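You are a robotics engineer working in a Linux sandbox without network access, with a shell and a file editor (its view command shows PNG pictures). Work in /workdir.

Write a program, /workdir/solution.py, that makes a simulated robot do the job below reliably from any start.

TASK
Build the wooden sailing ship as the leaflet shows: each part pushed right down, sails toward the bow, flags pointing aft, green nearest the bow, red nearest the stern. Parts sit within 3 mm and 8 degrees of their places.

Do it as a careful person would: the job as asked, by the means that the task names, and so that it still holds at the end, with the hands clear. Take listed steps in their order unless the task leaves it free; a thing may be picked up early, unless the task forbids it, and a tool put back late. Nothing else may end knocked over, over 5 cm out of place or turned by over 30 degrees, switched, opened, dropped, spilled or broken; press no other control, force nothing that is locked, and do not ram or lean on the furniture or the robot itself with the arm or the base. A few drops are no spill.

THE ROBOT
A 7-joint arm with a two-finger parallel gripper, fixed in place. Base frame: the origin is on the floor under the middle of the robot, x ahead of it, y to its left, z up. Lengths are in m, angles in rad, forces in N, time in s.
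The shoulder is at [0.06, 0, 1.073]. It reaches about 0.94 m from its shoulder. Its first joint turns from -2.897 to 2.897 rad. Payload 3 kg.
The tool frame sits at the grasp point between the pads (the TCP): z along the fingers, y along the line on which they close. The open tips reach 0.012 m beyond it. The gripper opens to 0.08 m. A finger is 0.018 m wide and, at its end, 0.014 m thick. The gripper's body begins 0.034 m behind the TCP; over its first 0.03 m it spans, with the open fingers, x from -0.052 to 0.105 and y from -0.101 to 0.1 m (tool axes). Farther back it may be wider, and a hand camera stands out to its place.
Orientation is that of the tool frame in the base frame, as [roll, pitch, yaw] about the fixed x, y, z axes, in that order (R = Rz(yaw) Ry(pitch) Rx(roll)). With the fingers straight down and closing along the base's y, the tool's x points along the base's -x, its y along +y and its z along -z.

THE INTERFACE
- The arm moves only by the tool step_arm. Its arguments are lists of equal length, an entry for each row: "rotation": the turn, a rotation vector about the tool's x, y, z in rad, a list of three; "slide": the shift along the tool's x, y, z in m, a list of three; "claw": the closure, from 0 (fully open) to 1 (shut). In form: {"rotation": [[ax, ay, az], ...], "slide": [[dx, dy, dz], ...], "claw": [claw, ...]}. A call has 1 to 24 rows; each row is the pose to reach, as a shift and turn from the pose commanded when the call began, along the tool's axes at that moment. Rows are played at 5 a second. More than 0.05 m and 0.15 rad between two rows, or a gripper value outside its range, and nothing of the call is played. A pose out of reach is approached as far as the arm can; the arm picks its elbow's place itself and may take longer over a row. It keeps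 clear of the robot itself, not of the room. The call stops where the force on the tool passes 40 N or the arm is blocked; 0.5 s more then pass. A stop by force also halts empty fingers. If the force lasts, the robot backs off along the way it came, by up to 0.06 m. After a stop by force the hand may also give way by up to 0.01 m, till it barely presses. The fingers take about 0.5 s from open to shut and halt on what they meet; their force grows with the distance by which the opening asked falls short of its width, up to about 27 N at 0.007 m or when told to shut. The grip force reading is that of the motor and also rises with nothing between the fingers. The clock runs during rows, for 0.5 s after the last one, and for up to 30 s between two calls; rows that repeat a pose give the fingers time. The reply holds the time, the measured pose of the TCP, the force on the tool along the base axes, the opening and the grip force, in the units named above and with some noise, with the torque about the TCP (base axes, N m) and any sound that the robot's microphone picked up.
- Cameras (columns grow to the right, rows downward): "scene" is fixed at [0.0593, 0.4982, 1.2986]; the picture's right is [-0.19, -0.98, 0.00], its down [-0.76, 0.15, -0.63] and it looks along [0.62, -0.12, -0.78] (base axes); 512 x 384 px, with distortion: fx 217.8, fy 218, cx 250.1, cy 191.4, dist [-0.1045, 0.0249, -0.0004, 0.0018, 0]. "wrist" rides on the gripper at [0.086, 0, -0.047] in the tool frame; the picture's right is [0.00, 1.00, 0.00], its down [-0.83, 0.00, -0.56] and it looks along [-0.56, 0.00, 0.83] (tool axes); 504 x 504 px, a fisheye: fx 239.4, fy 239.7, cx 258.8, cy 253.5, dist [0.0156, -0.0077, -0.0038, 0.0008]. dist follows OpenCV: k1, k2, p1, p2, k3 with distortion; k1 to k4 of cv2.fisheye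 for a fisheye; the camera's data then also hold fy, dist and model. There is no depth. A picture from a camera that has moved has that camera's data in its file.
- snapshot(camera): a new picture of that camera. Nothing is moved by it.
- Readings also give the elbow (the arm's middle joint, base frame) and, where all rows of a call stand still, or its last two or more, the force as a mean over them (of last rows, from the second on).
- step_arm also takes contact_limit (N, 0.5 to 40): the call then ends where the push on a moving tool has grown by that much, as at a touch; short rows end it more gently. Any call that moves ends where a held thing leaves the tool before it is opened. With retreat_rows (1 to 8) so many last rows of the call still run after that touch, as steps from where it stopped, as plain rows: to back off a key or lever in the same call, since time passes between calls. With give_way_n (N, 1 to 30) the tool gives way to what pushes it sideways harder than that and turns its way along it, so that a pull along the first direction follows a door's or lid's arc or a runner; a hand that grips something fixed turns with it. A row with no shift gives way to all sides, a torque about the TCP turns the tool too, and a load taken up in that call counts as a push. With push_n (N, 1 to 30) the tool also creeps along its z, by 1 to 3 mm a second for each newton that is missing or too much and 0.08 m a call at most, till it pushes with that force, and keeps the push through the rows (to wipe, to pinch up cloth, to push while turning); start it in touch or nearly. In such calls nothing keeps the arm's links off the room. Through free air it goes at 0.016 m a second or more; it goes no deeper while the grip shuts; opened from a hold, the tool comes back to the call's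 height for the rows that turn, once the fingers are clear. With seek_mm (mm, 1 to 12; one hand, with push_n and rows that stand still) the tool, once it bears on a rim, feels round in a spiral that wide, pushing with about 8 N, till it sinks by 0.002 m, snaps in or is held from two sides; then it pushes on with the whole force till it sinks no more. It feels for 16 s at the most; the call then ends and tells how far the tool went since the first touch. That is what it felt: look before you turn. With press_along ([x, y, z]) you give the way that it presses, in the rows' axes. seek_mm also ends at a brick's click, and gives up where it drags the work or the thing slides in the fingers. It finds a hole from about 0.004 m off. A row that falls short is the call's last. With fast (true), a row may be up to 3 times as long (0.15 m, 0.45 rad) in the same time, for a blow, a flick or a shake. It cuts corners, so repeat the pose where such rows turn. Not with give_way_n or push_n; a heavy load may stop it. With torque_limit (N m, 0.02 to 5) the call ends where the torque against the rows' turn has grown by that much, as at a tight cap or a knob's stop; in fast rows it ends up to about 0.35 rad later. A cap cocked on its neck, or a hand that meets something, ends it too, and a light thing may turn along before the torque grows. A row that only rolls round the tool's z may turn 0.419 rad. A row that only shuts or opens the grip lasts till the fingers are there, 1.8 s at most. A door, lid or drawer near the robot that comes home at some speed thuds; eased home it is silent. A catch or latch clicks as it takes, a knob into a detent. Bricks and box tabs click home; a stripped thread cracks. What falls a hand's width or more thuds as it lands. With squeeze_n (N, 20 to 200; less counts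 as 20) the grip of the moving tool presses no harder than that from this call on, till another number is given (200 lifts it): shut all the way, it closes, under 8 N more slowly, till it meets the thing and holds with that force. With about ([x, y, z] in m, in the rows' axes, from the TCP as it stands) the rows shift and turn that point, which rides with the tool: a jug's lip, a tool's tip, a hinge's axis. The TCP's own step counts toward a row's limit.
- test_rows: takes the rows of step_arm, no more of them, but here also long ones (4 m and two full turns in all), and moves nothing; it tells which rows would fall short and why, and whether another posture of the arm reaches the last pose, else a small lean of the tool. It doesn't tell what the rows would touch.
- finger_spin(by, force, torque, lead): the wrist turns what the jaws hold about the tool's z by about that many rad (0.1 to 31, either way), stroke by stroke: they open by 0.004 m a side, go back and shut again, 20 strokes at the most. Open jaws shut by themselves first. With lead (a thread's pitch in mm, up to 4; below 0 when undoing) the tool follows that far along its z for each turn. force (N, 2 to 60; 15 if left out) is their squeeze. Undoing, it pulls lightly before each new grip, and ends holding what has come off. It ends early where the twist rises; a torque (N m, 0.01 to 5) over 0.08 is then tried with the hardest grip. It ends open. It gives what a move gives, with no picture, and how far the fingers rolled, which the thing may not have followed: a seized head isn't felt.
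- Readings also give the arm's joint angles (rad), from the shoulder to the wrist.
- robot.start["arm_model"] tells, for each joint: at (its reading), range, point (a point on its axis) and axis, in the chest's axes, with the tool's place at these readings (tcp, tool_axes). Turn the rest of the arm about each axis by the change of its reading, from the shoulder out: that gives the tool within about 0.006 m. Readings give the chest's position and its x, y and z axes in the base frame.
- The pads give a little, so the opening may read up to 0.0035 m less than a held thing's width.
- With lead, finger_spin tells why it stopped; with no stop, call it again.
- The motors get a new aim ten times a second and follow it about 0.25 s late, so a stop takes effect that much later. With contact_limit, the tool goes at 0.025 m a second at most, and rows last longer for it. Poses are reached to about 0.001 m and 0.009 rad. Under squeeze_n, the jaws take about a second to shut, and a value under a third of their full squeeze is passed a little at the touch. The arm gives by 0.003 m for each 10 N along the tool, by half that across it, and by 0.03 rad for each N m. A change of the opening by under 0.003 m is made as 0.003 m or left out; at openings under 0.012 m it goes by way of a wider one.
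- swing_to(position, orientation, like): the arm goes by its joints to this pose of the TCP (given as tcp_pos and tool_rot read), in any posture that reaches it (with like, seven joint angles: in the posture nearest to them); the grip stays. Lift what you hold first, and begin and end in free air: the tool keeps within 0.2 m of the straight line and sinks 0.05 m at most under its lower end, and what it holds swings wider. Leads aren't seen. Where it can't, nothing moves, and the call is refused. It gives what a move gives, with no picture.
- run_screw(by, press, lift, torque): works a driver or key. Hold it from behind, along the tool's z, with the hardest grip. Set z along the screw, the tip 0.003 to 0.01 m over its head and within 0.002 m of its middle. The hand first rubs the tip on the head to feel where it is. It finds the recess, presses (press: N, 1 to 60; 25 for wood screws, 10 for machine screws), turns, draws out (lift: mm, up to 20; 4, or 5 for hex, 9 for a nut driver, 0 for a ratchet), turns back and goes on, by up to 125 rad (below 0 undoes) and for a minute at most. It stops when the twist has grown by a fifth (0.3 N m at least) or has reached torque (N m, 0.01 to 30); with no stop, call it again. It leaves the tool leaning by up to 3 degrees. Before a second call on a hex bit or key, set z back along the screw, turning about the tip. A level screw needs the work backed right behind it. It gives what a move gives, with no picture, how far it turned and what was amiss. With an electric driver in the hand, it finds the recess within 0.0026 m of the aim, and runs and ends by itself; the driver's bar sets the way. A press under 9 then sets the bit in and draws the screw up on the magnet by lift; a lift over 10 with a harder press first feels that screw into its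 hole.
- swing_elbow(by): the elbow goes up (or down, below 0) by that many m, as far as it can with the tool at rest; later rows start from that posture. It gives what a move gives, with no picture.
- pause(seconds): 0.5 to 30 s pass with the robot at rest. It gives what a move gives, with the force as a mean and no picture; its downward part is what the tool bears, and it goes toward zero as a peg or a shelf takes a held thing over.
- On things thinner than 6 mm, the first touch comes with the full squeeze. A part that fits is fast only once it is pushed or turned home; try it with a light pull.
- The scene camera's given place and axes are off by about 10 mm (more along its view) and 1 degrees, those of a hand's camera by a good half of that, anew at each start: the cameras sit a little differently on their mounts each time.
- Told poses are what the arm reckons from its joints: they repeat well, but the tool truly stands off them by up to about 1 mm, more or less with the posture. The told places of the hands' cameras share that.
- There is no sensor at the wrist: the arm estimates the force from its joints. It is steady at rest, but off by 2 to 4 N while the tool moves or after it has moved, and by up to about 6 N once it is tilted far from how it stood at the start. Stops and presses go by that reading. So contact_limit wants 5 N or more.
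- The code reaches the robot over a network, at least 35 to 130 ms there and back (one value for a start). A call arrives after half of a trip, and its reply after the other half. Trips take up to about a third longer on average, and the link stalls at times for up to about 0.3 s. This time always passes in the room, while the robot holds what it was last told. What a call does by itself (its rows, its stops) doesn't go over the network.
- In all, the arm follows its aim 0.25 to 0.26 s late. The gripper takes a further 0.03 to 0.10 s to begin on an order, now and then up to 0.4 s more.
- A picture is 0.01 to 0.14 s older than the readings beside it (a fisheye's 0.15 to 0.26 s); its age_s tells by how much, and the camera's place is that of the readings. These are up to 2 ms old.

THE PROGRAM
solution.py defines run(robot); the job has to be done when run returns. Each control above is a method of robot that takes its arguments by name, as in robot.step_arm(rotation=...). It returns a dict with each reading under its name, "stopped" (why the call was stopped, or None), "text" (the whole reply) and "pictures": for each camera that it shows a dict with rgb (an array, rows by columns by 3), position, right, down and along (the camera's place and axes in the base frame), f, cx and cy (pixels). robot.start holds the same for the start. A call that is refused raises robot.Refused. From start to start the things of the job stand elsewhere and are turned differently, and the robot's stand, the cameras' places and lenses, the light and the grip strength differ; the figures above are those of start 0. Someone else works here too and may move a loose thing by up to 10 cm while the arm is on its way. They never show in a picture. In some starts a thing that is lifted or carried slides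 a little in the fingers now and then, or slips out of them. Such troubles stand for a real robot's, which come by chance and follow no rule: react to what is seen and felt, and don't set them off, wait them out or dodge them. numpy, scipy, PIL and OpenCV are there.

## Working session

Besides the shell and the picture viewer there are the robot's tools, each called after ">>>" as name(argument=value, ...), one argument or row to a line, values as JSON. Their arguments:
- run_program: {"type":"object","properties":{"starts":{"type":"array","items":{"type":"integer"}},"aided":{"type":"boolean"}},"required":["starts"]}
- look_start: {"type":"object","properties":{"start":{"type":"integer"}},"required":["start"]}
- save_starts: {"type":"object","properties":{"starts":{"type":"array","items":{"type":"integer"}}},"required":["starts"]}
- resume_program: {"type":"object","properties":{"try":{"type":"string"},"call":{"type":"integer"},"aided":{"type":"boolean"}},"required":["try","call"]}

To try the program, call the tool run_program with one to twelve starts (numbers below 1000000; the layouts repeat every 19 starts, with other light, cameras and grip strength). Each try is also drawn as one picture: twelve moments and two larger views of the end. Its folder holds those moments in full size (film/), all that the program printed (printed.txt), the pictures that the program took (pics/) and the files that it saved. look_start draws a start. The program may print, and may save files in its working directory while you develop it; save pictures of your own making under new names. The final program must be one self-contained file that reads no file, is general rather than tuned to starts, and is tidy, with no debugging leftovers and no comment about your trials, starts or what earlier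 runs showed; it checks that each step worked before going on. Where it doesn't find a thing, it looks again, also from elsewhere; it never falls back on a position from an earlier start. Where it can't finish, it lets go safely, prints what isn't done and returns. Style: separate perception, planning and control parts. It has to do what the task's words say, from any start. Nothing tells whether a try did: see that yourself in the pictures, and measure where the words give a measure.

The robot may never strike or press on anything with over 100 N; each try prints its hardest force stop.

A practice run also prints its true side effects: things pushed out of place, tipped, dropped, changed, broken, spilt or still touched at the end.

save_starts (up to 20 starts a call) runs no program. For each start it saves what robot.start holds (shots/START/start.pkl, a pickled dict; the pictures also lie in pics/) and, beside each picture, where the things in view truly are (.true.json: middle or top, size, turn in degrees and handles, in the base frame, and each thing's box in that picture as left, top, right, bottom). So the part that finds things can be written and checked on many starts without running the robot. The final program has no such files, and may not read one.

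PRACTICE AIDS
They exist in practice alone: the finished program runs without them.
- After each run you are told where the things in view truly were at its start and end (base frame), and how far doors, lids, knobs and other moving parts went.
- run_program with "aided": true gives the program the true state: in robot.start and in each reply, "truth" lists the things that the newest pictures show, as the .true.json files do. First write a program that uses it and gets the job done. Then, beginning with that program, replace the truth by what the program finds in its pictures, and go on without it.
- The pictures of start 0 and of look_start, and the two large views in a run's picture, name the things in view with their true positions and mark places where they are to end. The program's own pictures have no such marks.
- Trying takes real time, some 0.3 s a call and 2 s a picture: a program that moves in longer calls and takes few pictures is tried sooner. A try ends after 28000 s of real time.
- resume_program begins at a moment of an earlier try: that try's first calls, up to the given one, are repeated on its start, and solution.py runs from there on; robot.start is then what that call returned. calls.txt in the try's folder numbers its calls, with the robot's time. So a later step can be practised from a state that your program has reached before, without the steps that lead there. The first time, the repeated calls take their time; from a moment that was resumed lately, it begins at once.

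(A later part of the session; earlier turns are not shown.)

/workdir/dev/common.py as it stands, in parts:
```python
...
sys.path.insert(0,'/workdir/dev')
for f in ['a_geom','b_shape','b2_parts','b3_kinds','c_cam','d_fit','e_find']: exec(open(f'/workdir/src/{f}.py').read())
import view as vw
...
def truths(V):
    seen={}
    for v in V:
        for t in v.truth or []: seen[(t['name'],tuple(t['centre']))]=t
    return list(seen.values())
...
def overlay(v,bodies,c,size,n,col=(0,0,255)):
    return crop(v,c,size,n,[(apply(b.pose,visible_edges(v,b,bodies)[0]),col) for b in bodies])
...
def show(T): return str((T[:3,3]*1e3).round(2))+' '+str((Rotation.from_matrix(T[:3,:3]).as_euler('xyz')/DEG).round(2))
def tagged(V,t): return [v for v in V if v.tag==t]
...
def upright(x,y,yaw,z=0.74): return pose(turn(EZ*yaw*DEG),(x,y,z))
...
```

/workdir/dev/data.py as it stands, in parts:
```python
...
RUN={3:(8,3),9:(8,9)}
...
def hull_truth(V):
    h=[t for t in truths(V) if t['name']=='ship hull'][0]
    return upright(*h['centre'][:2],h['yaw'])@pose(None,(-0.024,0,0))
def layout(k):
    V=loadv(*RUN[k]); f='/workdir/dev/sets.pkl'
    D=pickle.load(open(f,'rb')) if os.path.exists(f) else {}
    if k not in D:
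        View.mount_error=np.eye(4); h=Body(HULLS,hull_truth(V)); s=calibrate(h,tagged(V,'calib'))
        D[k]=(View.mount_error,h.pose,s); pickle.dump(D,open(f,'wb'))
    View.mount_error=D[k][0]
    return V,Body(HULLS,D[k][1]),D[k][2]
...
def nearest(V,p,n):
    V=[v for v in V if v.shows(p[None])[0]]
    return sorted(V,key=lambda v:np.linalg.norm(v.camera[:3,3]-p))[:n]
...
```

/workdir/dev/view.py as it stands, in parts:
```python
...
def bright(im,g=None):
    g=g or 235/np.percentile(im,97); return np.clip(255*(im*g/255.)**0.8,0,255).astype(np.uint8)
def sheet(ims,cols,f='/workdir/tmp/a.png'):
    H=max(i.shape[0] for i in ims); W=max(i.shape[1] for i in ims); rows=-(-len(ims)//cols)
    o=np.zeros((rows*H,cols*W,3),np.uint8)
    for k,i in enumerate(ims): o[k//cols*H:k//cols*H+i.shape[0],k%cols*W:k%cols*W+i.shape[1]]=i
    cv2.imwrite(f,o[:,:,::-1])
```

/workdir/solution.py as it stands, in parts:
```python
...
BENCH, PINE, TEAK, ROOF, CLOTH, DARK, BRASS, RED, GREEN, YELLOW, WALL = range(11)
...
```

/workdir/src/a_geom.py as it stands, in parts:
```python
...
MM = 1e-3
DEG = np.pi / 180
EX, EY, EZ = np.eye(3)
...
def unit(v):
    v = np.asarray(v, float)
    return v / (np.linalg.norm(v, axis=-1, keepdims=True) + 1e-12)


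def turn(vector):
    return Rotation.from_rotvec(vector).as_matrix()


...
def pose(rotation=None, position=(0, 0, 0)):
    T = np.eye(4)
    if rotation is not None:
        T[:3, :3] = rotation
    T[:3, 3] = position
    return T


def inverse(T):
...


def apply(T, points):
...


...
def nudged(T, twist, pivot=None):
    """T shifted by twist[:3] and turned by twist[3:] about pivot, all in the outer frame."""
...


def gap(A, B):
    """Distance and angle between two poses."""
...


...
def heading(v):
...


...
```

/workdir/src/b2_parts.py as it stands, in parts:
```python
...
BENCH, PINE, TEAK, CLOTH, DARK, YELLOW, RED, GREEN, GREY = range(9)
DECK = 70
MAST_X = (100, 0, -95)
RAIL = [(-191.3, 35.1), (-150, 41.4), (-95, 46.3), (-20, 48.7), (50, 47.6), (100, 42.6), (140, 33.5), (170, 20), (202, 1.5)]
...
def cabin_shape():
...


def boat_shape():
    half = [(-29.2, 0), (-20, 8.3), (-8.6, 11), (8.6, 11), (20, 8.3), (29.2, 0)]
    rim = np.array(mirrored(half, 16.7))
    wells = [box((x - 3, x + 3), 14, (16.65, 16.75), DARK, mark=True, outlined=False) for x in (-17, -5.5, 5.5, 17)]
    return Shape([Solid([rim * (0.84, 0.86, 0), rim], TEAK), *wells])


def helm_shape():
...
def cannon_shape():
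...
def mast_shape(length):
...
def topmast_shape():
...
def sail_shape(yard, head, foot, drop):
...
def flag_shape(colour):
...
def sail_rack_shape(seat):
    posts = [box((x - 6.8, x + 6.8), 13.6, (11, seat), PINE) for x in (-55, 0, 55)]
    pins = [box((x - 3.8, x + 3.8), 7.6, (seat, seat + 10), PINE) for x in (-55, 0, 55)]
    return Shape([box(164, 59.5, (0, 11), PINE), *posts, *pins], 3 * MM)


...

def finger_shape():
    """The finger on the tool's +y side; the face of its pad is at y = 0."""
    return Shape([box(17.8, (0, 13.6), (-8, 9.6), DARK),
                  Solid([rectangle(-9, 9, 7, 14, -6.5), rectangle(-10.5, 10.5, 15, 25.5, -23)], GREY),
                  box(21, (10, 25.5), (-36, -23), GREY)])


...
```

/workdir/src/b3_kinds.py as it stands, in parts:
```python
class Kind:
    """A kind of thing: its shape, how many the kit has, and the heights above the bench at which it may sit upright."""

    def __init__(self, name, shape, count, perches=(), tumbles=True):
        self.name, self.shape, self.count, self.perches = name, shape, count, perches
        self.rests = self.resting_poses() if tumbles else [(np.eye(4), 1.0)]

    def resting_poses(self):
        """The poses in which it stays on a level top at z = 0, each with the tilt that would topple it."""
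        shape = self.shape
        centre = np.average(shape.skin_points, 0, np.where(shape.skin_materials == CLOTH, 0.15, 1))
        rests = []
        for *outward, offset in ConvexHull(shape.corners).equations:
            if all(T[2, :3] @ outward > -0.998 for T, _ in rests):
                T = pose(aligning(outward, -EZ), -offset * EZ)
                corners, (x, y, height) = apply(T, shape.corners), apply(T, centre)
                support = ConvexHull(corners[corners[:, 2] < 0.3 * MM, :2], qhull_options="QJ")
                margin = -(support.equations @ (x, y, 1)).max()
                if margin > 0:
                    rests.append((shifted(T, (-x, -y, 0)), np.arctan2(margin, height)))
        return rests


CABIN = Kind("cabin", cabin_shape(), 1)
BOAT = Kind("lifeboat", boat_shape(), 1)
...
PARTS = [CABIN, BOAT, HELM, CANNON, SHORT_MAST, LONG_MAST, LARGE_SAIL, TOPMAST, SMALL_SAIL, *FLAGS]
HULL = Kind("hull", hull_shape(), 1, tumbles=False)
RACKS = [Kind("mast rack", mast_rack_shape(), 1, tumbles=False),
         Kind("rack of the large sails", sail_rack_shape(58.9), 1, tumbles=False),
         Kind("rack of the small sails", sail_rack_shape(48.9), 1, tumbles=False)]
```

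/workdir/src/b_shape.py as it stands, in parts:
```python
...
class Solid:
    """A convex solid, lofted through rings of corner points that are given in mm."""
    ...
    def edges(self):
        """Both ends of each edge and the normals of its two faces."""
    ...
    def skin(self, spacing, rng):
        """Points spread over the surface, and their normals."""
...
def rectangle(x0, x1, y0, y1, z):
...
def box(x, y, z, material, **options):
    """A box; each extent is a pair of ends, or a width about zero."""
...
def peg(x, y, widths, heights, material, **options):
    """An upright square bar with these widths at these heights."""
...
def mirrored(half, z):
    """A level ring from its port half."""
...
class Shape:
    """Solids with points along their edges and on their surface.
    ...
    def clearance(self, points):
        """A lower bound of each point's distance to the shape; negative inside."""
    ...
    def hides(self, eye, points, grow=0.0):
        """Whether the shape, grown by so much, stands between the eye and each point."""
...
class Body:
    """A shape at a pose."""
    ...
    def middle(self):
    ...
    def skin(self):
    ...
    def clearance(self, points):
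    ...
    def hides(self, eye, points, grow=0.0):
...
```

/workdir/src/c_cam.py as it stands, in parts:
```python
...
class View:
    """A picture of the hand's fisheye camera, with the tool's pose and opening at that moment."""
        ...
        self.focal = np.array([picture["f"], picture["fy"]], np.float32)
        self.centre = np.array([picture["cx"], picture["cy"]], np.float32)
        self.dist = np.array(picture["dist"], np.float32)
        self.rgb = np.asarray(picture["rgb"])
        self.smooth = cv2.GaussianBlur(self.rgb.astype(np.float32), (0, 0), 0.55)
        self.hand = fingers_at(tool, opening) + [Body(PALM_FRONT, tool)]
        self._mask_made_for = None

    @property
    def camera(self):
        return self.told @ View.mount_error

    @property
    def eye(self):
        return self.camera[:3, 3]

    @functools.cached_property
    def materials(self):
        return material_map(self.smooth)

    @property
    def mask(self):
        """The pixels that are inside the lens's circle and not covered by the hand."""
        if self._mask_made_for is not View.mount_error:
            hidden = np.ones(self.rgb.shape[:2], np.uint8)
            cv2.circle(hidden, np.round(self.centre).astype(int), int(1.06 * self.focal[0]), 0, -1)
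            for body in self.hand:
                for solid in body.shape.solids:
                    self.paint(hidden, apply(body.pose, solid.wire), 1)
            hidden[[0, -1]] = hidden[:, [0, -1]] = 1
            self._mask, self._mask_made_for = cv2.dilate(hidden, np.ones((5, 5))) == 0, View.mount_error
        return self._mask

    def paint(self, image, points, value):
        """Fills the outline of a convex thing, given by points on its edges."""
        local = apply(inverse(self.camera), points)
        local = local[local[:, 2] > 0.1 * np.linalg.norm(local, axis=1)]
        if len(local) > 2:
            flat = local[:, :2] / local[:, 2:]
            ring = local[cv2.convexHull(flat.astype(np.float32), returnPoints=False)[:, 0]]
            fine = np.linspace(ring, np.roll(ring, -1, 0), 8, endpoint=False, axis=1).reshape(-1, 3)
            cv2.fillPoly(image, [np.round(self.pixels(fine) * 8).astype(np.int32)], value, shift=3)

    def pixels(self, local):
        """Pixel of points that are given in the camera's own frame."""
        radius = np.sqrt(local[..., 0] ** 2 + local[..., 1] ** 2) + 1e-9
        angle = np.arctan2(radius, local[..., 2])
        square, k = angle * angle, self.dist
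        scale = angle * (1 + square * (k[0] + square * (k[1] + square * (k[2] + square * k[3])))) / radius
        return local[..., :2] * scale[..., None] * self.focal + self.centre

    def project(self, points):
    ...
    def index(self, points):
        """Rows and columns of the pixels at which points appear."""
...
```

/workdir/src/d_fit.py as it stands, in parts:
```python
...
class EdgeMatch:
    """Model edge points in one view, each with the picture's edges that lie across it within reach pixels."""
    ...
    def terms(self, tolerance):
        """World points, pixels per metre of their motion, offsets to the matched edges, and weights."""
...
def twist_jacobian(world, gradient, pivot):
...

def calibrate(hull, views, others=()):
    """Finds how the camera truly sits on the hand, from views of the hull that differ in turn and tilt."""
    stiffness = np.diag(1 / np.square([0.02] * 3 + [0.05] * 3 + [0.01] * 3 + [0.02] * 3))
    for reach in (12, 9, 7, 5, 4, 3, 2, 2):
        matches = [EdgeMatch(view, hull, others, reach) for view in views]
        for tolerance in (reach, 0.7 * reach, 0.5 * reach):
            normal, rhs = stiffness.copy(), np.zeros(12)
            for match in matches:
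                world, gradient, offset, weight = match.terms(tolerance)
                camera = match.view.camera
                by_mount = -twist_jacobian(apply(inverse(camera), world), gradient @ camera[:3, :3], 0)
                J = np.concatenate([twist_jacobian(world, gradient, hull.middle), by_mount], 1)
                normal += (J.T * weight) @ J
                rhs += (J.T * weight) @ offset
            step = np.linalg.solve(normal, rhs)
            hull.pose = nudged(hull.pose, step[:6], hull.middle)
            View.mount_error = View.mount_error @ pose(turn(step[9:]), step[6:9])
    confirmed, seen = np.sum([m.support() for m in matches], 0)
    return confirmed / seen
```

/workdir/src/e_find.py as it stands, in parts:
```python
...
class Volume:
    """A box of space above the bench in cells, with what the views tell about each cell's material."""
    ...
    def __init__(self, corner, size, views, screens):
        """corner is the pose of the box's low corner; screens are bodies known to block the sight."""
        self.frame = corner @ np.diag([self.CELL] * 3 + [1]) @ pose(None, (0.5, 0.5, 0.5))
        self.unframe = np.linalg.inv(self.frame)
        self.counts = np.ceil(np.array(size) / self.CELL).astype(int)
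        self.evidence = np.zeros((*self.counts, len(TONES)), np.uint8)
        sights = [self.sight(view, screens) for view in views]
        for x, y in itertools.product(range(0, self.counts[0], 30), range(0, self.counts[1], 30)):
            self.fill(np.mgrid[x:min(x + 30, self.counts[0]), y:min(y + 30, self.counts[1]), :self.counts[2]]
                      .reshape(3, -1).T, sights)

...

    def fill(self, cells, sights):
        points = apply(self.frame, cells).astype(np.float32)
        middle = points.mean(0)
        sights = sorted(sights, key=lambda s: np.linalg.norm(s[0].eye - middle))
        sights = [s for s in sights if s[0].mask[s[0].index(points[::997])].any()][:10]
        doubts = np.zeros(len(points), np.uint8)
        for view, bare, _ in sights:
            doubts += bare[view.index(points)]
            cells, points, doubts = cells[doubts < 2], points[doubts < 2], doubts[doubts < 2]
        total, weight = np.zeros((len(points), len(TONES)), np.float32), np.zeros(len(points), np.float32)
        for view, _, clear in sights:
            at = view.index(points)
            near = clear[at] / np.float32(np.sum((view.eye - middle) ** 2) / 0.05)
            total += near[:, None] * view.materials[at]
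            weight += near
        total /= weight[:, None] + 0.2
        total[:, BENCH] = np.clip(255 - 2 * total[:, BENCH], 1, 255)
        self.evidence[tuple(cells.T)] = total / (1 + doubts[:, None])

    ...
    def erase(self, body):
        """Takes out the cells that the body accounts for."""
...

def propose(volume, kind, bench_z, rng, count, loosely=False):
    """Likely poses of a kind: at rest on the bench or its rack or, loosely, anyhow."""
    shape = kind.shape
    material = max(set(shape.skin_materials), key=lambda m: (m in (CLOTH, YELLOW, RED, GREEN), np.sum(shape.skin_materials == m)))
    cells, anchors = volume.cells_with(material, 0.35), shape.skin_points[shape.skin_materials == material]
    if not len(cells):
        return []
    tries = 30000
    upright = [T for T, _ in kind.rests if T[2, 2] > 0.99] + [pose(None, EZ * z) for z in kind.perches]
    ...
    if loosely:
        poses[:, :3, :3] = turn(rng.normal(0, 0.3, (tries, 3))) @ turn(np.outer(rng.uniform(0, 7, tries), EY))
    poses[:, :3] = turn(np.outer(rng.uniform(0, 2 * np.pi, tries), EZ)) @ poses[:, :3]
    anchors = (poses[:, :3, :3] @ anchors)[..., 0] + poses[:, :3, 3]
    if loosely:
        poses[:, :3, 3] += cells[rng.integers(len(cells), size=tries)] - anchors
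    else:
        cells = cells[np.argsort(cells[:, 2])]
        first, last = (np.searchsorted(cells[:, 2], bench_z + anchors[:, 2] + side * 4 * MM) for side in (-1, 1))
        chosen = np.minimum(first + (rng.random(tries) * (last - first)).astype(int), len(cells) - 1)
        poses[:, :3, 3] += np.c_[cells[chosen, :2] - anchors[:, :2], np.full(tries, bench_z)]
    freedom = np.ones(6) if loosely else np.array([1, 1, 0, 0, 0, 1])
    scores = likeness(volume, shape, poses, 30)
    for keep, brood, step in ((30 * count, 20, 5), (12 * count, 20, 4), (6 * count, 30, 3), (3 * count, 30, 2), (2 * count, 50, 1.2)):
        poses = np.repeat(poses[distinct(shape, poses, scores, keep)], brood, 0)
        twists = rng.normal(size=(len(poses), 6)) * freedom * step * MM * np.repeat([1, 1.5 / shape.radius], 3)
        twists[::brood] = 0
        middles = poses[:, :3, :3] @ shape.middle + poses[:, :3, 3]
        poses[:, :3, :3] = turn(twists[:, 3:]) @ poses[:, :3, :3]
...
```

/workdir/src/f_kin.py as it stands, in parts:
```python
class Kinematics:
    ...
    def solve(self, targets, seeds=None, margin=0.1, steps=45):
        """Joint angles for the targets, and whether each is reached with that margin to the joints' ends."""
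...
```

View /workdir/tmp/a.png

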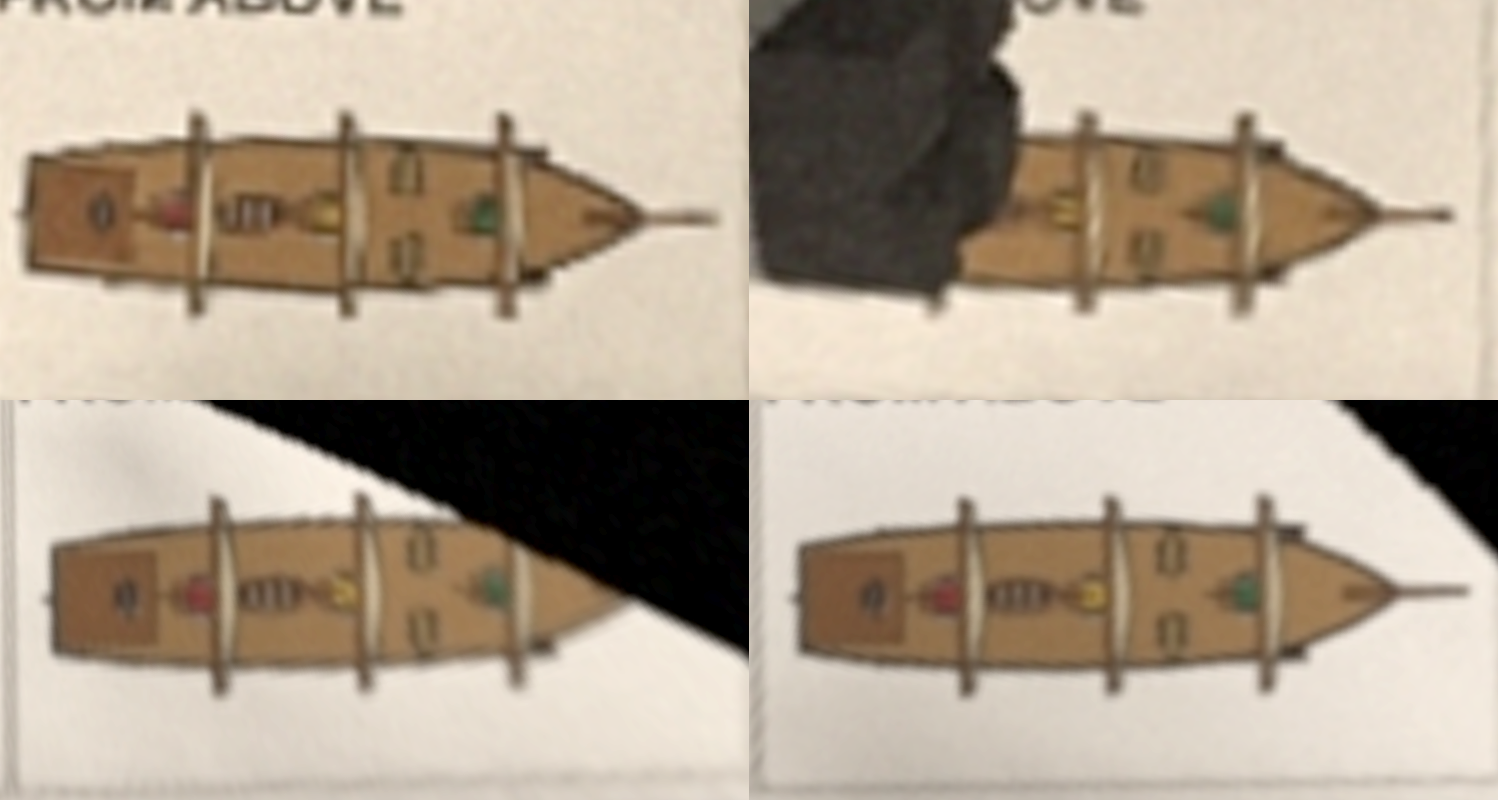

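```bash
cd /workdir
python - <<'E'
s=open('src/b3_kinds.py').read()
s=s.replace('''    """A kind of thing: its shape, how many the kit has, and the heights above the bench at which it may sit upright."""

    def __init__(self, name, shape, count, perches=(), tumbles=True):
        self.name, self.shape, self.count, self.perches = name, shape, count, perches
''','''    """A kind of thing, of which the kit has count.

    alike: turns about its z, in degrees, after which it looks much the same; perches: heights at which a rack holds it.
    """

    def __init__(self, name, shape, count, alike=(), perches=(), tumbles=True):
        self.name, self.shape, self.count, self.alike, self.perches = name, shape, count, alike, perches
''')
a=s.index('CABIN = Kind'); b=s.index('PARTS = ')
s=s[:a]+'''QUARTERS, ROUND = (90, 180, 270), (-30, 30)
CABIN = Kind("cabin", cabin_shape(), 1, QUARTERS)
BOAT = Kind("lifeboat", boat_shape(), 1)
HELM = Kind("helm", helm_shape(), 1, (90,))
CANNON = Kind("cannon", cannon_shape(), 2, (180,))
SHORT_MAST = Kind("short mast", mast_shape(112), 2, ROUND, [7 * MM])
LONG_MAST = Kind("long mast", mast_shape(132), 1, ROUND, [7 * MM])
LARGE_SAIL = Kind("large sail", sail_shape(63.8, 55, 61.8, 38.2), 3, (), [58.9 * MM])
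TOPMAST = Kind("topmast", topmast_shape(), 3, ROUND)
SMALL_SAIL = Kind("small sail", sail_shape(47.8, 40.3, 45.4, 29.3), 3, (), [48.9 * MM])
FLAGS = [Kind(f"{name} flag", flag_shape(colour), 1, QUARTERS)
         for name, colour in (("green", GREEN), ("yellow", YELLOW), ("red", RED))]
'''+s[b:]
s+='''class Thing(Body):
    """A thing of the kit, where it is believed to be."""

    def __init__(self, kind, at):
        super().__init__(kind.shape, at)
        self.kind, self.merit = kind, 0.0


'''
open('src/b3_kinds.py','w').write(s)
s=open('src/e_find.py').read()
a=s.index('        sights = [self.sight'); b=s.index('    def fill')
s=s[:a]+'''        sights = [(view, view.bare, view.mask & ~view.covered_by(screens)) for view in views]
        for x, y in itertools.product(range(0, self.counts[0], 16), range(0, self.counts[1], 16)):
            tile = np.mgrid[x:min(x + 16, self.counts[0]), y:min(y + 16, self.counts[1]), :self.counts[2]]
            self.fill(tile.reshape(3, -1).T, sights)

'''+s[b:]
s=s.replace('''        sights = [s for s in sights if s[0].mask[s[0].index(points[::997])].any()][:10]
''','''        sights = list(itertools.islice((s for s in sights if s[0].mask[s[0].index(points[::397])].any()), 10))
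''')
s+='''

def nearest_views(views, point, count):
    showing = [view for view in views if view.mask[view.index(point)]]
    return sorted(showing, key=lambda view: np.linalg.norm(view.eye - point))[:count]


def neighbours(body, bodies, reach=0.08):
    """The other bodies that are near enough to hide a part of this one."""
    return [b for b in bodies if b is not body and b.clearance(body.middle[None])[0] < body.shape.radius + reach]


def colour_match(body, views, others):
    """How well the pixels that should show the body fit its materials."""
    shape = body.shape
    points, normals = apply(body.pose, shape.skin_points[:250]), shape.skin_normals[:250] @ body.pose[:3, :3].T
    matched = shown = 0
    for view in views:
        rows, columns = view.index(points)
        facing = np.sum(normals * unit(view.eye - points), 1)
        seen = np.flatnonzero((facing > 0.2) & view.mask[rows, columns])
        for screen in (body, *others):
            seen = seen[~screen.hides(view.eye, points[seen] + 0.3 * MM * normals[seen])]
        matched += facing[seen] @ view.materials[rows[seen], columns[seen], shape.skin_materials[seen]] / 255
        shown += facing[seen].sum()
    return matched / (shown + 10)


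def settle(thing, views, others, reaches=(5, 3, 2), spread=(4 * MM,) * 3 + (0.15,) * 3, axes=None):
    """Fits the thing to the views and rates the result."""
    others = neighbours(thing, others)
    support = fit(thing, views, others, reaches, spread, axes)
    thing.merit = support * np.sqrt(colour_match(thing, views, others))
    return thing


def best_variant(thing, views, others, **options):
    """The thing, fitted anew in each of the turns in which it looks much the same."""
    others = [other for other in others if other is not thing]
    variants = [Thing(thing.kind, thing.pose @ pose(turn(EZ * angle * DEG))) for angle in (0, *thing.kind.alike)]
    return max((settle(variant, views, others, **options) for variant in variants), key=lambda t: t.merit)


def overlap(a, b):
    """The larger share of either body that lies inside the other or on its skin."""
    if np.linalg.norm(a.middle - b.middle) > a.shape.radius + b.shape.radius:
        return 0.0
    return max(np.mean(x.clearance(apply(y.pose, y.shape.skin_points[:300])) < 0.5 * MM) for x, y in ((a, b), (b, a)))


def find_things(volume, wanted, views, known, bench_z, rng, log=None):
    """Looks for as many things of each kind as wanted tells, beside the known bodies; the plainest are taken first."""
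    found, waiting = [], []
    for least, loosely in ((0.62, False), (0.58, False), (0.56, True), (0.5, False), (0.45, True)):
        missing = {kind: count - sum(t.kind is kind for t in found) for kind, count in wanted.items()}
        waiting = [t for t in waiting if missing[t.kind]]
        for kind in filter(missing.get, missing):
            for at, _ in propose(volume, kind, bench_z, rng, 2 + 2 * missing[kind], loosely and kind in PARTS):
                waiting.append(Thing(kind, at))
        for thing in waiting:
            settle(thing, nearest_views(views, thing.middle, 6), known + found, (6, 4, 3, 2))
        waiting.sort(key=lambda t: -t.merit - t.shape.radius)
        for thing in waiting:
            free = all(overlap(thing, other) < 0.12 for other in known + found)
            if log and free and thing.merit > 0.4: log(least, thing, thing.merit > least and missing[thing.kind])
            if free and thing.merit > least and missing[thing.kind]:
                found.append(best_variant(thing, nearest_views(views, thing.middle, 8), known + found))
                missing[thing.kind] -= 1
                volume.erase(found[-1])
        waiting = [t for t in waiting if t.merit > 0.35 and all(overlap(t, other) < 0.12 for other in known + found)]
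    return found
'''
open('src/e_find.py','w').write(s)
s=open('src/c_cam.py').read()
s=s.replace('''            for body in self.hand:
                for solid in body.shape.solids:
                    self.paint(hidden, apply(body.pose, solid.wire), 1)
''','''            hidden |= self.covered_by(self.hand)
''')
a=s.index('    def paint'); b=s.index('    def pixels')
s=s[:a]+'''    @property
    def bare(self):
        """The pixels that surely show the bare bench."""
        return self.mask & (cv2.erode(np.ascontiguousarray(self.materials[..., BENCH]), np.ones((3, 3))) > 150)

    def covered_by(self, bodies):
        """The pixels in which the bodies appear."""
        covered = np.zeros(self.rgb.shape[:2], np.uint8)
        for body in bodies:
            for solid in body.shape.solids:
                local = apply(inverse(self.camera) @ body.pose, solid.wire)
                local = local[local[:, 2] > 0.1 * np.linalg.norm(local, axis=1)]
                if len(local) > 2:
                    ring = local[cv2.convexHull((local[:, :2] / local[:, 2:]).astype(np.float32), returnPoints=False)[:, 0]]
                    fine = np.linspace(ring, np.roll(ring, -1, 0), 8, endpoint=False, axis=1).reshape(-1, 3)
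                    cv2.fillPoly(covered, [np.round(self.pixels(fine) * 8).astype(np.int32)], 1, shift=3)
        return covered > 0

'''+s[b:]
open('src/c_cam.py','w').write(s)
E
cat >> dev/data.py <<'E'
EDGE={}
def edge_of(k):
    r,s=RUN[k]; w=open(f'/workdir/runs/{r:03d}_start{s}/printed.txt').read().split()
    if 'edge' in w: i=w.index('edge'); return float(w[i+1])*DEG,float(w[i+2])
def corner_of(k,h):
    ang,off=edge_of(k); R=turn(EZ*(ang-np.pi/2)); s0=(h.pose[:3,3]@R)[0]
    return pose(R,R@(s0-0.62,off-0.02,0.74))
def label(T,t):
    m=t.middle; x=min(T,key=lambda x:np.linalg.norm(m-x['centre'])); d=np.linalg.norm(m-x['centre'])
    return (x['name']+':%.0f'%(d*1e3)) if d<0.02 else '%.2f,%.2f'%tuple(m[:2])
E
cat > tmp/t1.py <<'E'
import sys; sys.path.insert(0,'dev')
from data import *
k=int(sys.argv[1]); V,h,s=layout(k); S=tagged(V,'survey'); T=truths(V)
t=time.time(); vol=Volume(corner_of(k,h),(1.24,0.62,0.15),S,[h]); print(time.time()-t,(vol.evidence[...,0]>0).sum()); vol.erase(h)
rng=np.random.default_rng(0)
F=find_things(vol,{x:x.count for x in RACKS+PARTS},S,[h],0.74,rng,lambda l,t,a:print(l,t.kind.name,'%.2f'%t.merit,label(T,t),'*' if a else ''))
print(time.time()-t,len(F))
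E
export OMP_NUM_THREADS=1 OPENBLAS_NUM_THREADS=1; time python tmp/t1.py 10
```

```text
4.8258216381073 786676
0.62 mast rack 0.82 0.43,0.73 *
0.62 cabin 0.80 ship cabin:0 *
0.62 red flag 0.82 red flag:0 *
0.62 topmast 0.78 0.76,0.28 *
0.62 topmast 0.78 topmast:1 *
0.62 small sail 0.75 0.66,0.12 *
0.62 small sail 0.74 small sail:2 *
0.62 long mast 0.73 long mast:1 *
0.62 green flag 0.77 0.46,0.39 *
0.62 small sail 0.74 small sail:2 *
0.62 large sail 0.71 large sail:3 *
0.62 topmast 0.71 topmast:1 *
0.62 helm 0.73 ship helm:1 *
0.62 yellow flag 0.72 yellow flag:1 *
0.62 cannon 0.68 model cannon:1 *
0.62 cannon 0.65 model cannon:1 *
0.62 lifeboat 0.48 0.71,0.58 
0.58 rack of the large sails 0.65 large sail:11 *
0.58 rack of the small sails 0.65 0.62,0.16 *
0.58 lifeboat 0.53 0.70,0.57 
0.58 lifeboat 0.50 0.71,0.57 
0.58 lifeboat 0.44 0.71,0.57 
0.58 lifeboat 0.42 0.70,0.58 
0.56 lifeboat 0.52 0.70,0.57 
0.56 lifeboat 0.52 0.70,0.57 
0.56 lifeboat 0.51 0.70,0.57 
0.56 large sail 0.46 large sail:5 
0.56 lifeboat 0.48 0.71,0.57 
0.56 lifeboat 0.44 0.83,0.45 
0.56 lifeboat 0.43 0.69,0.58 
0.5 large sail 0.62 large sail:2 *
0.5 lifeboat 0.61 lifeboat:1 *
0.5 lifeboat 0.53 0.70,0.57 
0.5 lifeboat 0.52 0.70,0.57 
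0.5 lifeboat 0.51 0.70,0.57 
0.5 lifeboat 0.51 0.70,0.57 
0.5 lifeboat 0.49 0.71,0.58 
0.5 lifeboat 0.47 0.71,0.58 
0.5 lifeboat 0.45 0.83,0.45 
0.5 lifeboat 0.42 0.71,0.57 
0.5 lifeboat 0.42 0.69,0.58 
0.45 large sail 0.42 0.20,0.49 
35.69789147377014 20
real	0m37.499s
user	0m33.580s
sys	0m3.881s
```

```bash
cd /workdir && cat > tmp/t2.py <<'E'
import sys; sys.path.insert(0,'dev')
from data import *
V,h,s=layout(9); S=tagged(V,'survey'); rng=np.random.default_rng(0)
vol=Volume(corner_of(9,h),(1.24,0.62,0.15),S,[h]); vol.erase(h)
F=find_things(vol,{x:x.count for x in RACKS+[BOAT,CANNON,LARGE_SAIL,SMALL_SAIL]},S,[h],0.74,rng)
pickle.dump([(t.kind.name,t.pose) for t in F],open('tmp/f9.pkl','wb'))
ims=[]
for t in F:
    print(t.kind.name,round(t.merit,2),show(t.pose))
    if 'rack of' in t.kind.name:
        vs=nearest(S,t.middle,6)
        for v in (vs[0],vs[2],vs[5]): ims.append(overlay(v,[t],t.middle,0.2,520))
vw.sheet(ims,3)
E
time python tmp/t2.py
```

```text
mast rack 0.78 [197.68 800.33 739.68] [ -0.52   0.17 104.51]
large sail 0.73 [ 85.17 680.89 798.6 ] [  0.15  -0.23 -34.55]
cannon 0.73 [350.32 222.23 739.42] [ -2.24   0.84 112.09]
small sail 0.68 [423.13 239.69 751.86] [ 2.0000e-02 -4.3480e+01 -1.1119e+02]
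cannon 0.71 [516.13 306.12 739.3 ] [-1.95  1.73 92.33]
small sail 0.65 [615.52 261.66 751.85] [-1.1000e-01 -4.3620e+01 -1.2922e+02]
lifeboat 0.64 [265.8  336.03 739.39] [ 1.0000e-02 -8.0000e-02 -1.0758e+02]
rack of the small sails 0.62 [535.29 167.26 739.71] [-9.0000e-02  1.9000e-01  1.2796e+02]
small sail 0.72 [555.72  83.1  760.11] [-7.000e-02 -2.693e+01 -8.410e+01]
rack of the large sails 0.59 [ 85.95 680.83 738.93] [ -0.33   0.49 145.35]
real	0m51.012s
user	0m38.491s
sys	0m14.170s
```

View /workdir/tmp/a.png

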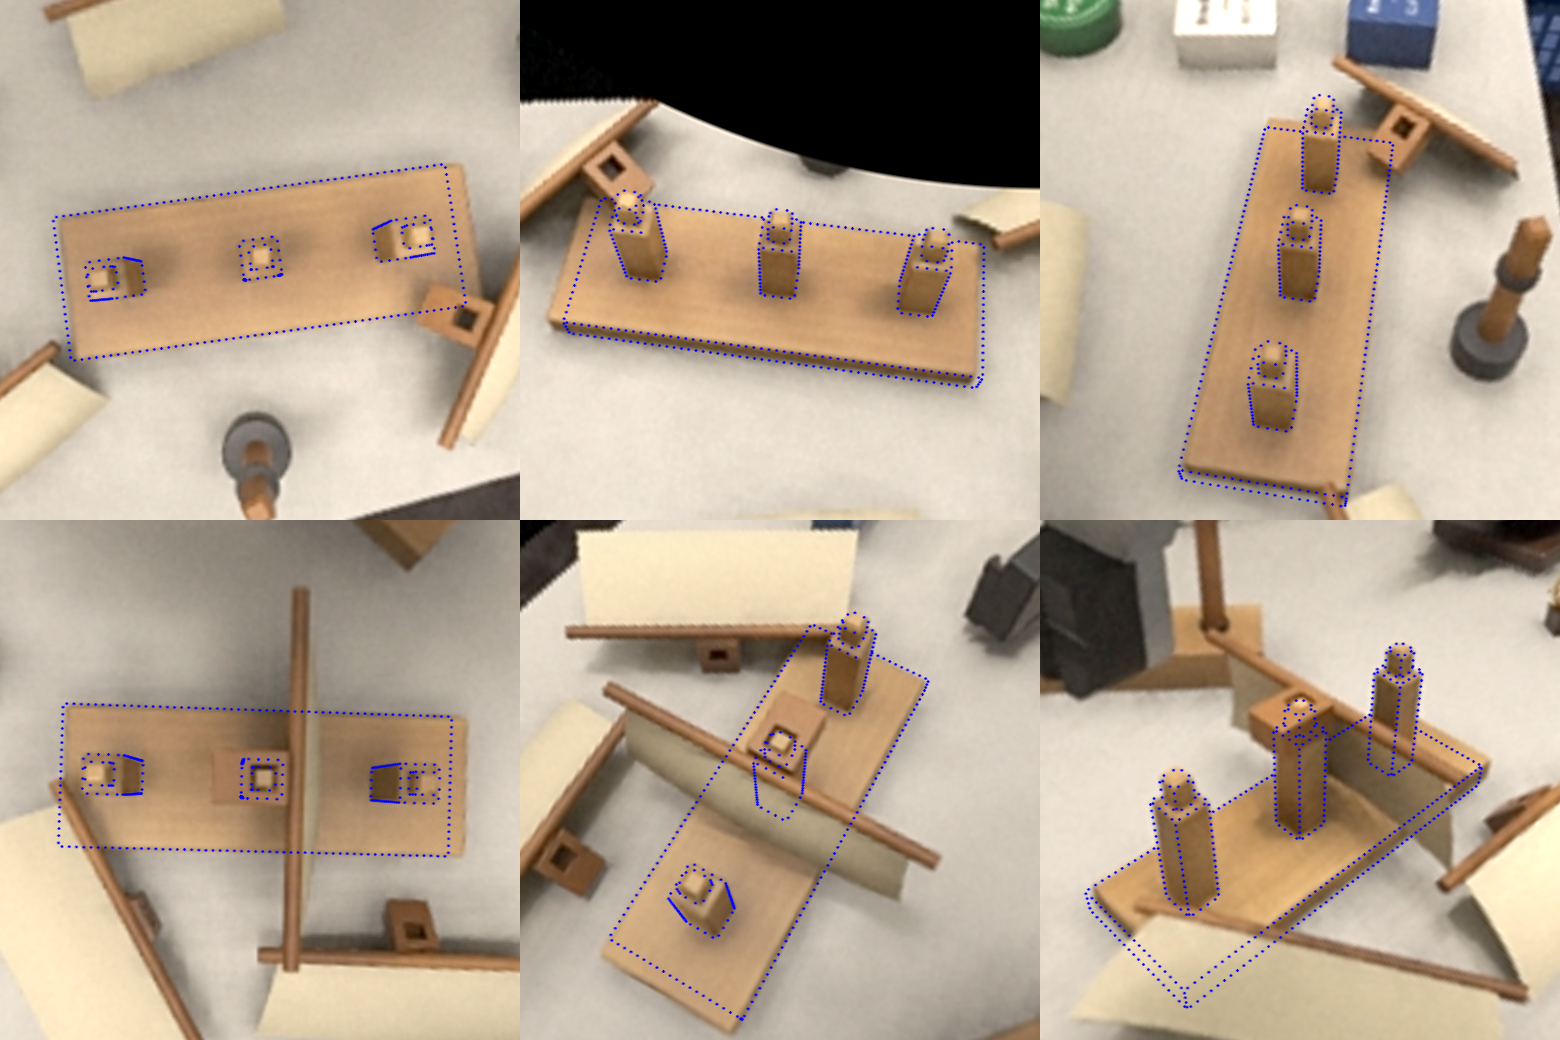

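```bash
cd /workdir && python - <<'E'
s=open('src/b2_parts.py').read()
s=s.replace('''    pins = [box((x - 3.8, x + 3.8), 7.6, (seat, seat + 10), PINE) for x in (-55, 0, 55)]
    return Shape([box(164, 59.5, (0, 11), PINE)''','''    pins = [peg(x, 0, (7.2, 7.2, 5.2), (seat, seat + 8, seat + 10), PINE) for x in (-55, 0, 55)]
    return Shape([box((-80, 88), 59.5, (0, 11), PINE)''')
s=s.replace('''def finger_shape():''','''def leaflet_shape():
    """The leaflet with its stand; its origin is the middle of its foot, and it leans back along y."""
    return Shape([Solid([rectangle(-225, 225, -4, 180, 0), rectangle(-225, 225, 156, 180, 298)], GREY)], 10 * MM)


def finger_shape():''')
s=s.replace("wells = [box((x - 3, x + 3), 14, (16.65, 16.75), DARK, mark=True","wells = [box((x - 3, x + 3), 14, (16.65, 16.75), TEAK, mark=True")
open('src/b2_parts.py','w').write(s)
s=open('src/b3_kinds.py').read()
s=s.replace("sail_rack_shape(58.9), 1, tumbles","sail_rack_shape(58.9), 1, (180,), tumbles").replace("sail_rack_shape(48.9), 1, tumbles","sail_rack_shape(48.9), 1, (180,), tumbles")
open('src/b3_kinds.py','w').write(s)
s=open('src/d_fit.py').read()
a=s.index('def calibrate')
s=s[:a]+'''def calibrate(hull, views, others=()):
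    """Finds how the camera truly sits on the hand, from views of the hull that differ in turn and tilt."""
    damping = np.diag(1 / np.square([0.02] * 3 + [0.05] * 3 + [0.01] * 3 + [0.02] * 3))
    standing = np.diag(1 / np.square([np.inf, np.inf, 0.1 * MM, 0.01 * DEG, 0.01 * DEG] + [np.inf] * 7))
    for reach in (9, 7, 5, 4, 3, 2, 2):
        matches = [EdgeMatch(view, hull, others, reach) for view in views]
        for tolerance in (reach, 0.7 * reach, 0.5 * reach):
            amiss = np.r_[0, 0, hull.pose[2, 3] - BENCH_Z, np.cross(EZ, hull.pose[:3, 2]), np.zeros(6)]
            normal, rhs = damping + standing, -standing @ amiss
            for match in matches:
                world, gradient, offset, weight = match.terms(tolerance)
                camera = match.view.camera
                by_mount = -twist_jacobian(apply(inverse(camera), world), gradient @ camera[:3, :3], 0)
                J = np.concatenate([twist_jacobian(world, gradient, hull.pose[:3, 3]), by_mount], 1)
                normal += (J.T * weight) @ J
                rhs += (J.T * weight) @ offset
            step = np.linalg.solve(normal, rhs)
            hull.pose = nudged(hull.pose, step[:6])
            View.mount_error = View.mount_error @ pose(turn(step[9:]), step[6:9])
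    confirmed, seen = np.sum([m.support() for m in matches], 0)
    return confirmed / seen


'''
open('src/d_fit.py','w').write(s)
s=open('src/b2_parts.py').read()
s=s.replace("DECK = 70\n","BENCH_Z = 0.74\nDECK = 70\n")
open('src/b2_parts.py','w').write(s)
s=open('src/e_find.py').read()
s=s.replace("def propose(volume, kind, bench_z, rng,","def propose(volume, kind, rng,").replace("bench_z + anchors","BENCH_Z + anchors").replace("np.full(tries, bench_z)","np.full(tries, BENCH_Z)").replace("known, bench_z, rng","known, rng").replace("kind, bench_z, rng","kind, rng")
open('src/e_find.py','w').write(s)
E
cat > src/e2_room.py <<'E'


# =============================================================================
# Perception: the bench, the hull, the leaflet and the clutter
# =============================================================================

def climb(score, starts, spread, rng, rounds=10):
    """The best row of parameters that a random search finds near the best of the starts, and its score."""
    def scores(rows):
        return np.concatenate([score(rows[k:k + 200]) for k in range(0, len(rows), 200)])

    rows = np.array(starts, float)
    for shrink in np.geomspace(1, 0.1, rounds):
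        best = rows[np.argsort(-scores(rows))[:8]]
        rows = np.r_[best, np.repeat(best, 24, 0) + rng.normal(size=(24 * len(best), len(spread))) * spread * shrink]
    values = scores(rows)
    return rows[values.argmax()], values.max()


def standing_poses(rows):
    """Poses on the bench, from rows of x, y and heading."""
    poses = np.tile(np.eye(4), (len(rows), 1, 1))
    poses[:, :3, :3] = turn(np.outer(rows[:, 2], EZ))
    poses[:, :2, 3], poses[:, 2, 3] = rows[:, :2], BENCH_Z
    return poses


def spread_over(poses, points):
    """The points at each of the poses."""
    return (points @ poses[:, :3, :3].transpose(0, 2, 1) + poses[:, None, :3, 3]).astype(np.float32)


def find_bench(views, rng):
    """A frame on the bench's front edge, with x along the edge and y across the bench."""
    strip = np.array([(x, y, 0) for y in (-0.015, 0.015) for x in np.linspace(-0.45, 0.45, 46)])

    def frames(rows):
        return standing_poses(np.c_[rows[:, 1] * np.cos(rows[:, 0]), rows[:, 1] * np.sin(rows[:, 0]), rows[:, 0] - np.pi / 2])

    def score(rows):
        points = spread_over(frames(rows), strip)
        paleness = sum(view.materials[..., BENCH][view.index(points)] * view.mask[view.index(points)] / 255 for view in views)
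        return paleness[:, 46:].mean(1) - paleness[:, :46].mean(1)

    starts = itertools.product(np.arange(-90, 135, 2) * DEG, np.arange(0.2, 0.7, 0.015))
    return frames(climb(score, list(starts), (DEG, 0.005), rng)[0][None])[0]


def deck_score(views, rows):
    """How plainly the views show the deck, for rows of the hull's x, y and heading and of a shift of the camera."""
    rail = np.array(mirrored(RAIL, DECK)) * MM
    rail = np.linspace(rail, np.roll(rail, -1, 0), 2, endpoint=False).reshape(-1, 3)
    outward = unit(rail * (0.1, 1, 0))
    inside = np.r_[rail - 0.006 * outward, rail - 0.02 * outward]
    points = spread_over(standing_poses(rows), np.r_[inside, rail + 0.006 * outward, rail + 0.02 * outward])
    total = seen = 0
    for view in views:
        at = view.index(points - (rows[:, None, 3:] @ view.camera[:3, :3].T).astype(np.float32))
        total = total + view.materials[..., PINE][at] * view.mask[at] / 255
        seen = seen + view.mask[at]
    pine = total / (seen + 0.3)
    return pine[:, :len(inside)].mean(1) - pine[:, len(inside):].mean(1)


def find_hull(views, bench, rng):
    """The hull's rough pose, or None."""
    places = apply(bench, [(x, y, 0) for x in np.arange(-0.45, 0.45, 0.03) for y in np.arange(0.08, 0.55, 0.02)])
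    starts = [(x, y, angle, 0, 0, 0) for x, y, _ in places for angle in np.arange(0, 360, 15) * DEG]
    row, score = climb(lambda rows: deck_score(views, rows), starts, (0.02, 0.02, 0.1, 0, 0, 0), rng)
    return Thing(HULL, standing_poses(row[None])[0]) if score > 0.3 else None


def calibrate_on(hull, views, rng):
    """Brings hull and camera roughly into agreement by the deck's colour, then finely by the edges."""
    x, y, angle = *hull.pose[:2, 3], heading(hull.pose[:3, 0])
    row, _ = max((climb(lambda rows: deck_score(views, rows), [(x, y, angle + flip, 0, 0, 0)],
                        (0.012, 0.012, 0.04, 0.005, 0.005, 0.008), rng, 14) for flip in (0, np.pi)), key=lambda r: r[1])
    hull.pose, View.mount_error = standing_poses(row[None])[0], View.mount_error @ pose(None, row[3:])
    return calibrate(hull, views)


def find_leaflet(views, bench, hull, rng):
    """The leaflet, as the leaning plane behind the hull on which the views agree about the print; or None."""
    along, across, _ = apply(inverse(bench), hull.pose[:3, 3])
    views = nearest_views(views, apply(bench, (along, across + 0.2, 0.08)), 9)
    prints = [(cv2.GaussianBlur(v.smooth[..., 2], (0, 0), 2) - cv2.GaussianBlur(v.smooth[..., 2], (0, 0), 8))
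              * (v.mask & ~v.covered_by([hull])) for v in views]
    slope = np.array([0, np.cos(61.5 * DEG), np.sin(61.5 * DEG)])

    def agreement(rows, columns):
        poses = bench @ standing_poses(np.c_[np.full(len(rows), along), rows])
        poses[:, 2, 3] = BENCH_Z
        sheet = columns[:, None, None] * EX + np.linspace(0.02, 0.17, 16)[:, None] * slope
        points = spread_over(poses, sheet.reshape(-1, 3))
        ink = np.array([image[view.index(points)] for view, image in zip(views, prints)])
        own = np.sum(ink ** 2, 0)
        return (ink.sum(0) ** 2 - own) / (own.sum(1, keepdims=True) + 1), poses

    starts = itertools.product(across + np.arange(0.06, 0.35, 0.006), np.arange(-15, 16, 3) * DEG)
    row, score = climb(lambda rows: agreement(rows, np.linspace(-0.15, 0.15, 36))[0].sum(1), list(starts), (0.003, DEG), rng, 4)
    if score < 1.5:
        return None
    columns = np.arange(-0.45, 0.45, 0.003)
    shares, poses = agreement(row[None], columns)
    printed = np.minimum(shares.reshape(len(columns), -1).sum(1), score / 300)
    middle = columns[np.convolve(printed, np.sqrt(np.hanning(150)).clip(0, 0.6), "same").argmax()]
    return Body(leaflet_shape(), poses[0] @ pose(None, middle * EX))
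E
sed -i "s/'e_find'\]/'e_find','e2_room']/" dev/common.py
cat > tmp/t2.py <<'E'
import sys; sys.path.insert(0,'dev')
from data import *
ims=[]; D={}
for k in eval(sys.argv[1]):
    V,h,s=layout(k); M=View.mount_error; View.mount_error=np.eye(4); rng=np.random.default_rng(k); t=time.time()
    O=tagged(V,'over'); S=tagged(V,'survey'); b=find_bench(O,rng); H=find_hull(O,b,rng); ht=hull_truth(V)
    g=lambda:'%.1f/%.1f'%(gap(H.pose,ht)[0]*1e3,gap(H.pose,ht)[1]/DEG)
    g0=g(); t1=time.time(); s=calibrate_on(H,tagged(V,'calib'),rng); t2=time.time()
    b=find_bench(O,rng); L=find_leaflet(S,b,H,rng)
    print(k,'edge %.1f %.3f'%(heading(b[:3,1])/DEG,np.linalg.norm(b[:2,3])),g0,g(),round(s,2),show(inverse(M)@View.mount_error),'t %.1f %.1f %.1f'%(t1-t,t2-t1,time.time()-t2),L is not None)
    D[k]=(View.mount_error,H.pose,b,L.pose); v=nearest(O,L.pose[:3,3],1)[0]
    im=vw.bright(v.rgb).copy(); 
    for x,y in v.project(apply(L.pose,L.shape.solids[0].wire)): cv2.circle(im,(int(x),int(y)),1,(0,0,255),-1)
    ims.append(im[200:480,40:460])
vw.sheet(ims,3,sys.argv[2]); pickle.dump(D,open(sys.argv[2]+'.pkl','wb'))
E
export OMP_NUM_THREADS=1 OPENBLAS_NUM_THREADS=1; python tmp/t2.py "range(10)" tmp/a.png > tmp/o1 & python tmp/t2.py "range(10,19)" tmp/b.png > tmp/o2; wait; cat tmp/o1 tmp/o2
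```

```text
0 edge 44.6 0.431 10.0/0.4 0.8/0.2 0.87 [-0.07 -0.61  0.92] [-0.03  0.02 -0.03] t 2.9 3.5 2.3 True
1 edge 44.1 0.328 8.5/0.1 0.9/0.3 0.85 [-0.01 -0.36  0.73] [-0.01 -0.    0.04] t 2.4 2.9 2.0 True
2 edge 46.3 0.383 2.9/0.3 0.9/0.0 0.87 [ 0.05 -0.39  0.96] [ 0.01 -0.02  0.07] t 2.5 3.2 1.6 True
3 edge 0.9 0.373 6.0/0.4 1.3/0.1 0.9 [-0.2  -0.1  -0.14] [-0.03  0.05 -0.01] t 2.4 3.0 1.5 True
4 edge 46.3 0.378 6.5/0.2 0.9/0.1 0.89 [-0.15 -0.05 -0.16] [-0.02  0.04 -0.01] t 2.5 3.0 1.6 True
5 edge 44.1 0.336 5.2/0.7 1.2/0.2 0.88 [-0.17  0.03 -0.36] [-0.02  0.05 -0.03] t 2.7 3.0 1.7 True
6 edge 1.5 0.429 8.0/0.8 0.6/0.2 0.87 [-0.03 -0.17  0.21] [-0.02  0.01  0.02] t 2.7 3.0 2.2 True
7 edge 45.5 0.434 5.2/0.2 1.5/0.2 0.85 [-0.1  -0.78  1.01] [-0.08  0.02  0.05] t 2.6 2.5 2.1 True
8 edge 45.8 0.329 6.4/0.4 0.6/0.4 0.9 [ 0.04 -0.4   0.93] [-0.   -0.02  0.06] t 2.5 3.0 1.7 True
9 edge 44.5 0.375 3.1/0.7 0.3/0.4 0.87 [ 0.11  0.19 -0.4 ] [ 0.01 -0.03  0.04] t 2.9 3.9 2.0 True
10 edge 45.1 0.417 7.0/0.8 0.7/0.0 0.89 [-0.06 -0.22  0.41] [-0.    0.01  0.02] t 2.3 2.8 2.2 True
11 edge 45.0 0.372 7.9/1.5 1.3/0.3 0.87 [ 0.02  0.14 -0.23] [ 0.01 -0.01  0.01] t 2.9 2.6 1.5 True
12 edge 43.8 0.428 15.2/0.1 1.6/0.3 0.84 [-0.39  0.03 -0.64] [-0.05  0.1  -0.11] t 2.4 2.3 1.3 True
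13 edge 43.9 0.335 8.6/1.0 0.7/0.3 0.88 [-0.07 -0.08  0.15] [-0.    0.02 -0.01] t 2.6 2.6 1.4 True
14 edge 44.2 0.479 4.4/0.9 1.2/0.0 0.9 [-0.01 -0.01 -0.07] [-0.01  0.   -0.  ] t 2.4 2.4 1.5 True
15 edge 44.9 0.324 2.6/0.8 0.9/0.2 0.87 [-0.04 -0.16  0.21] [-0.01  0.01  0.01] t 3.0 3.2 1.6 True
16 edge 44.0 0.425 7.7/1.3 0.9/0.0 0.83 [-0.04  0.01 -0.13] [-0.01  0.01 -0.  ] t 2.5 2.4 1.5 True
17 edge 45.2 0.418 3.0/0.7 0.1/0.1 0.9 [-0.   -0.16  0.34] [-0.   -0.    0.02] t 2.8 3.5 1.6 True
18 edge 45.3 0.429 4.3/0.1 1.4/0.2 0.87 [-0.07 -0.32  0.51] [-0.02  0.02  0.03] t 2.2 2.5 1.5 True
```

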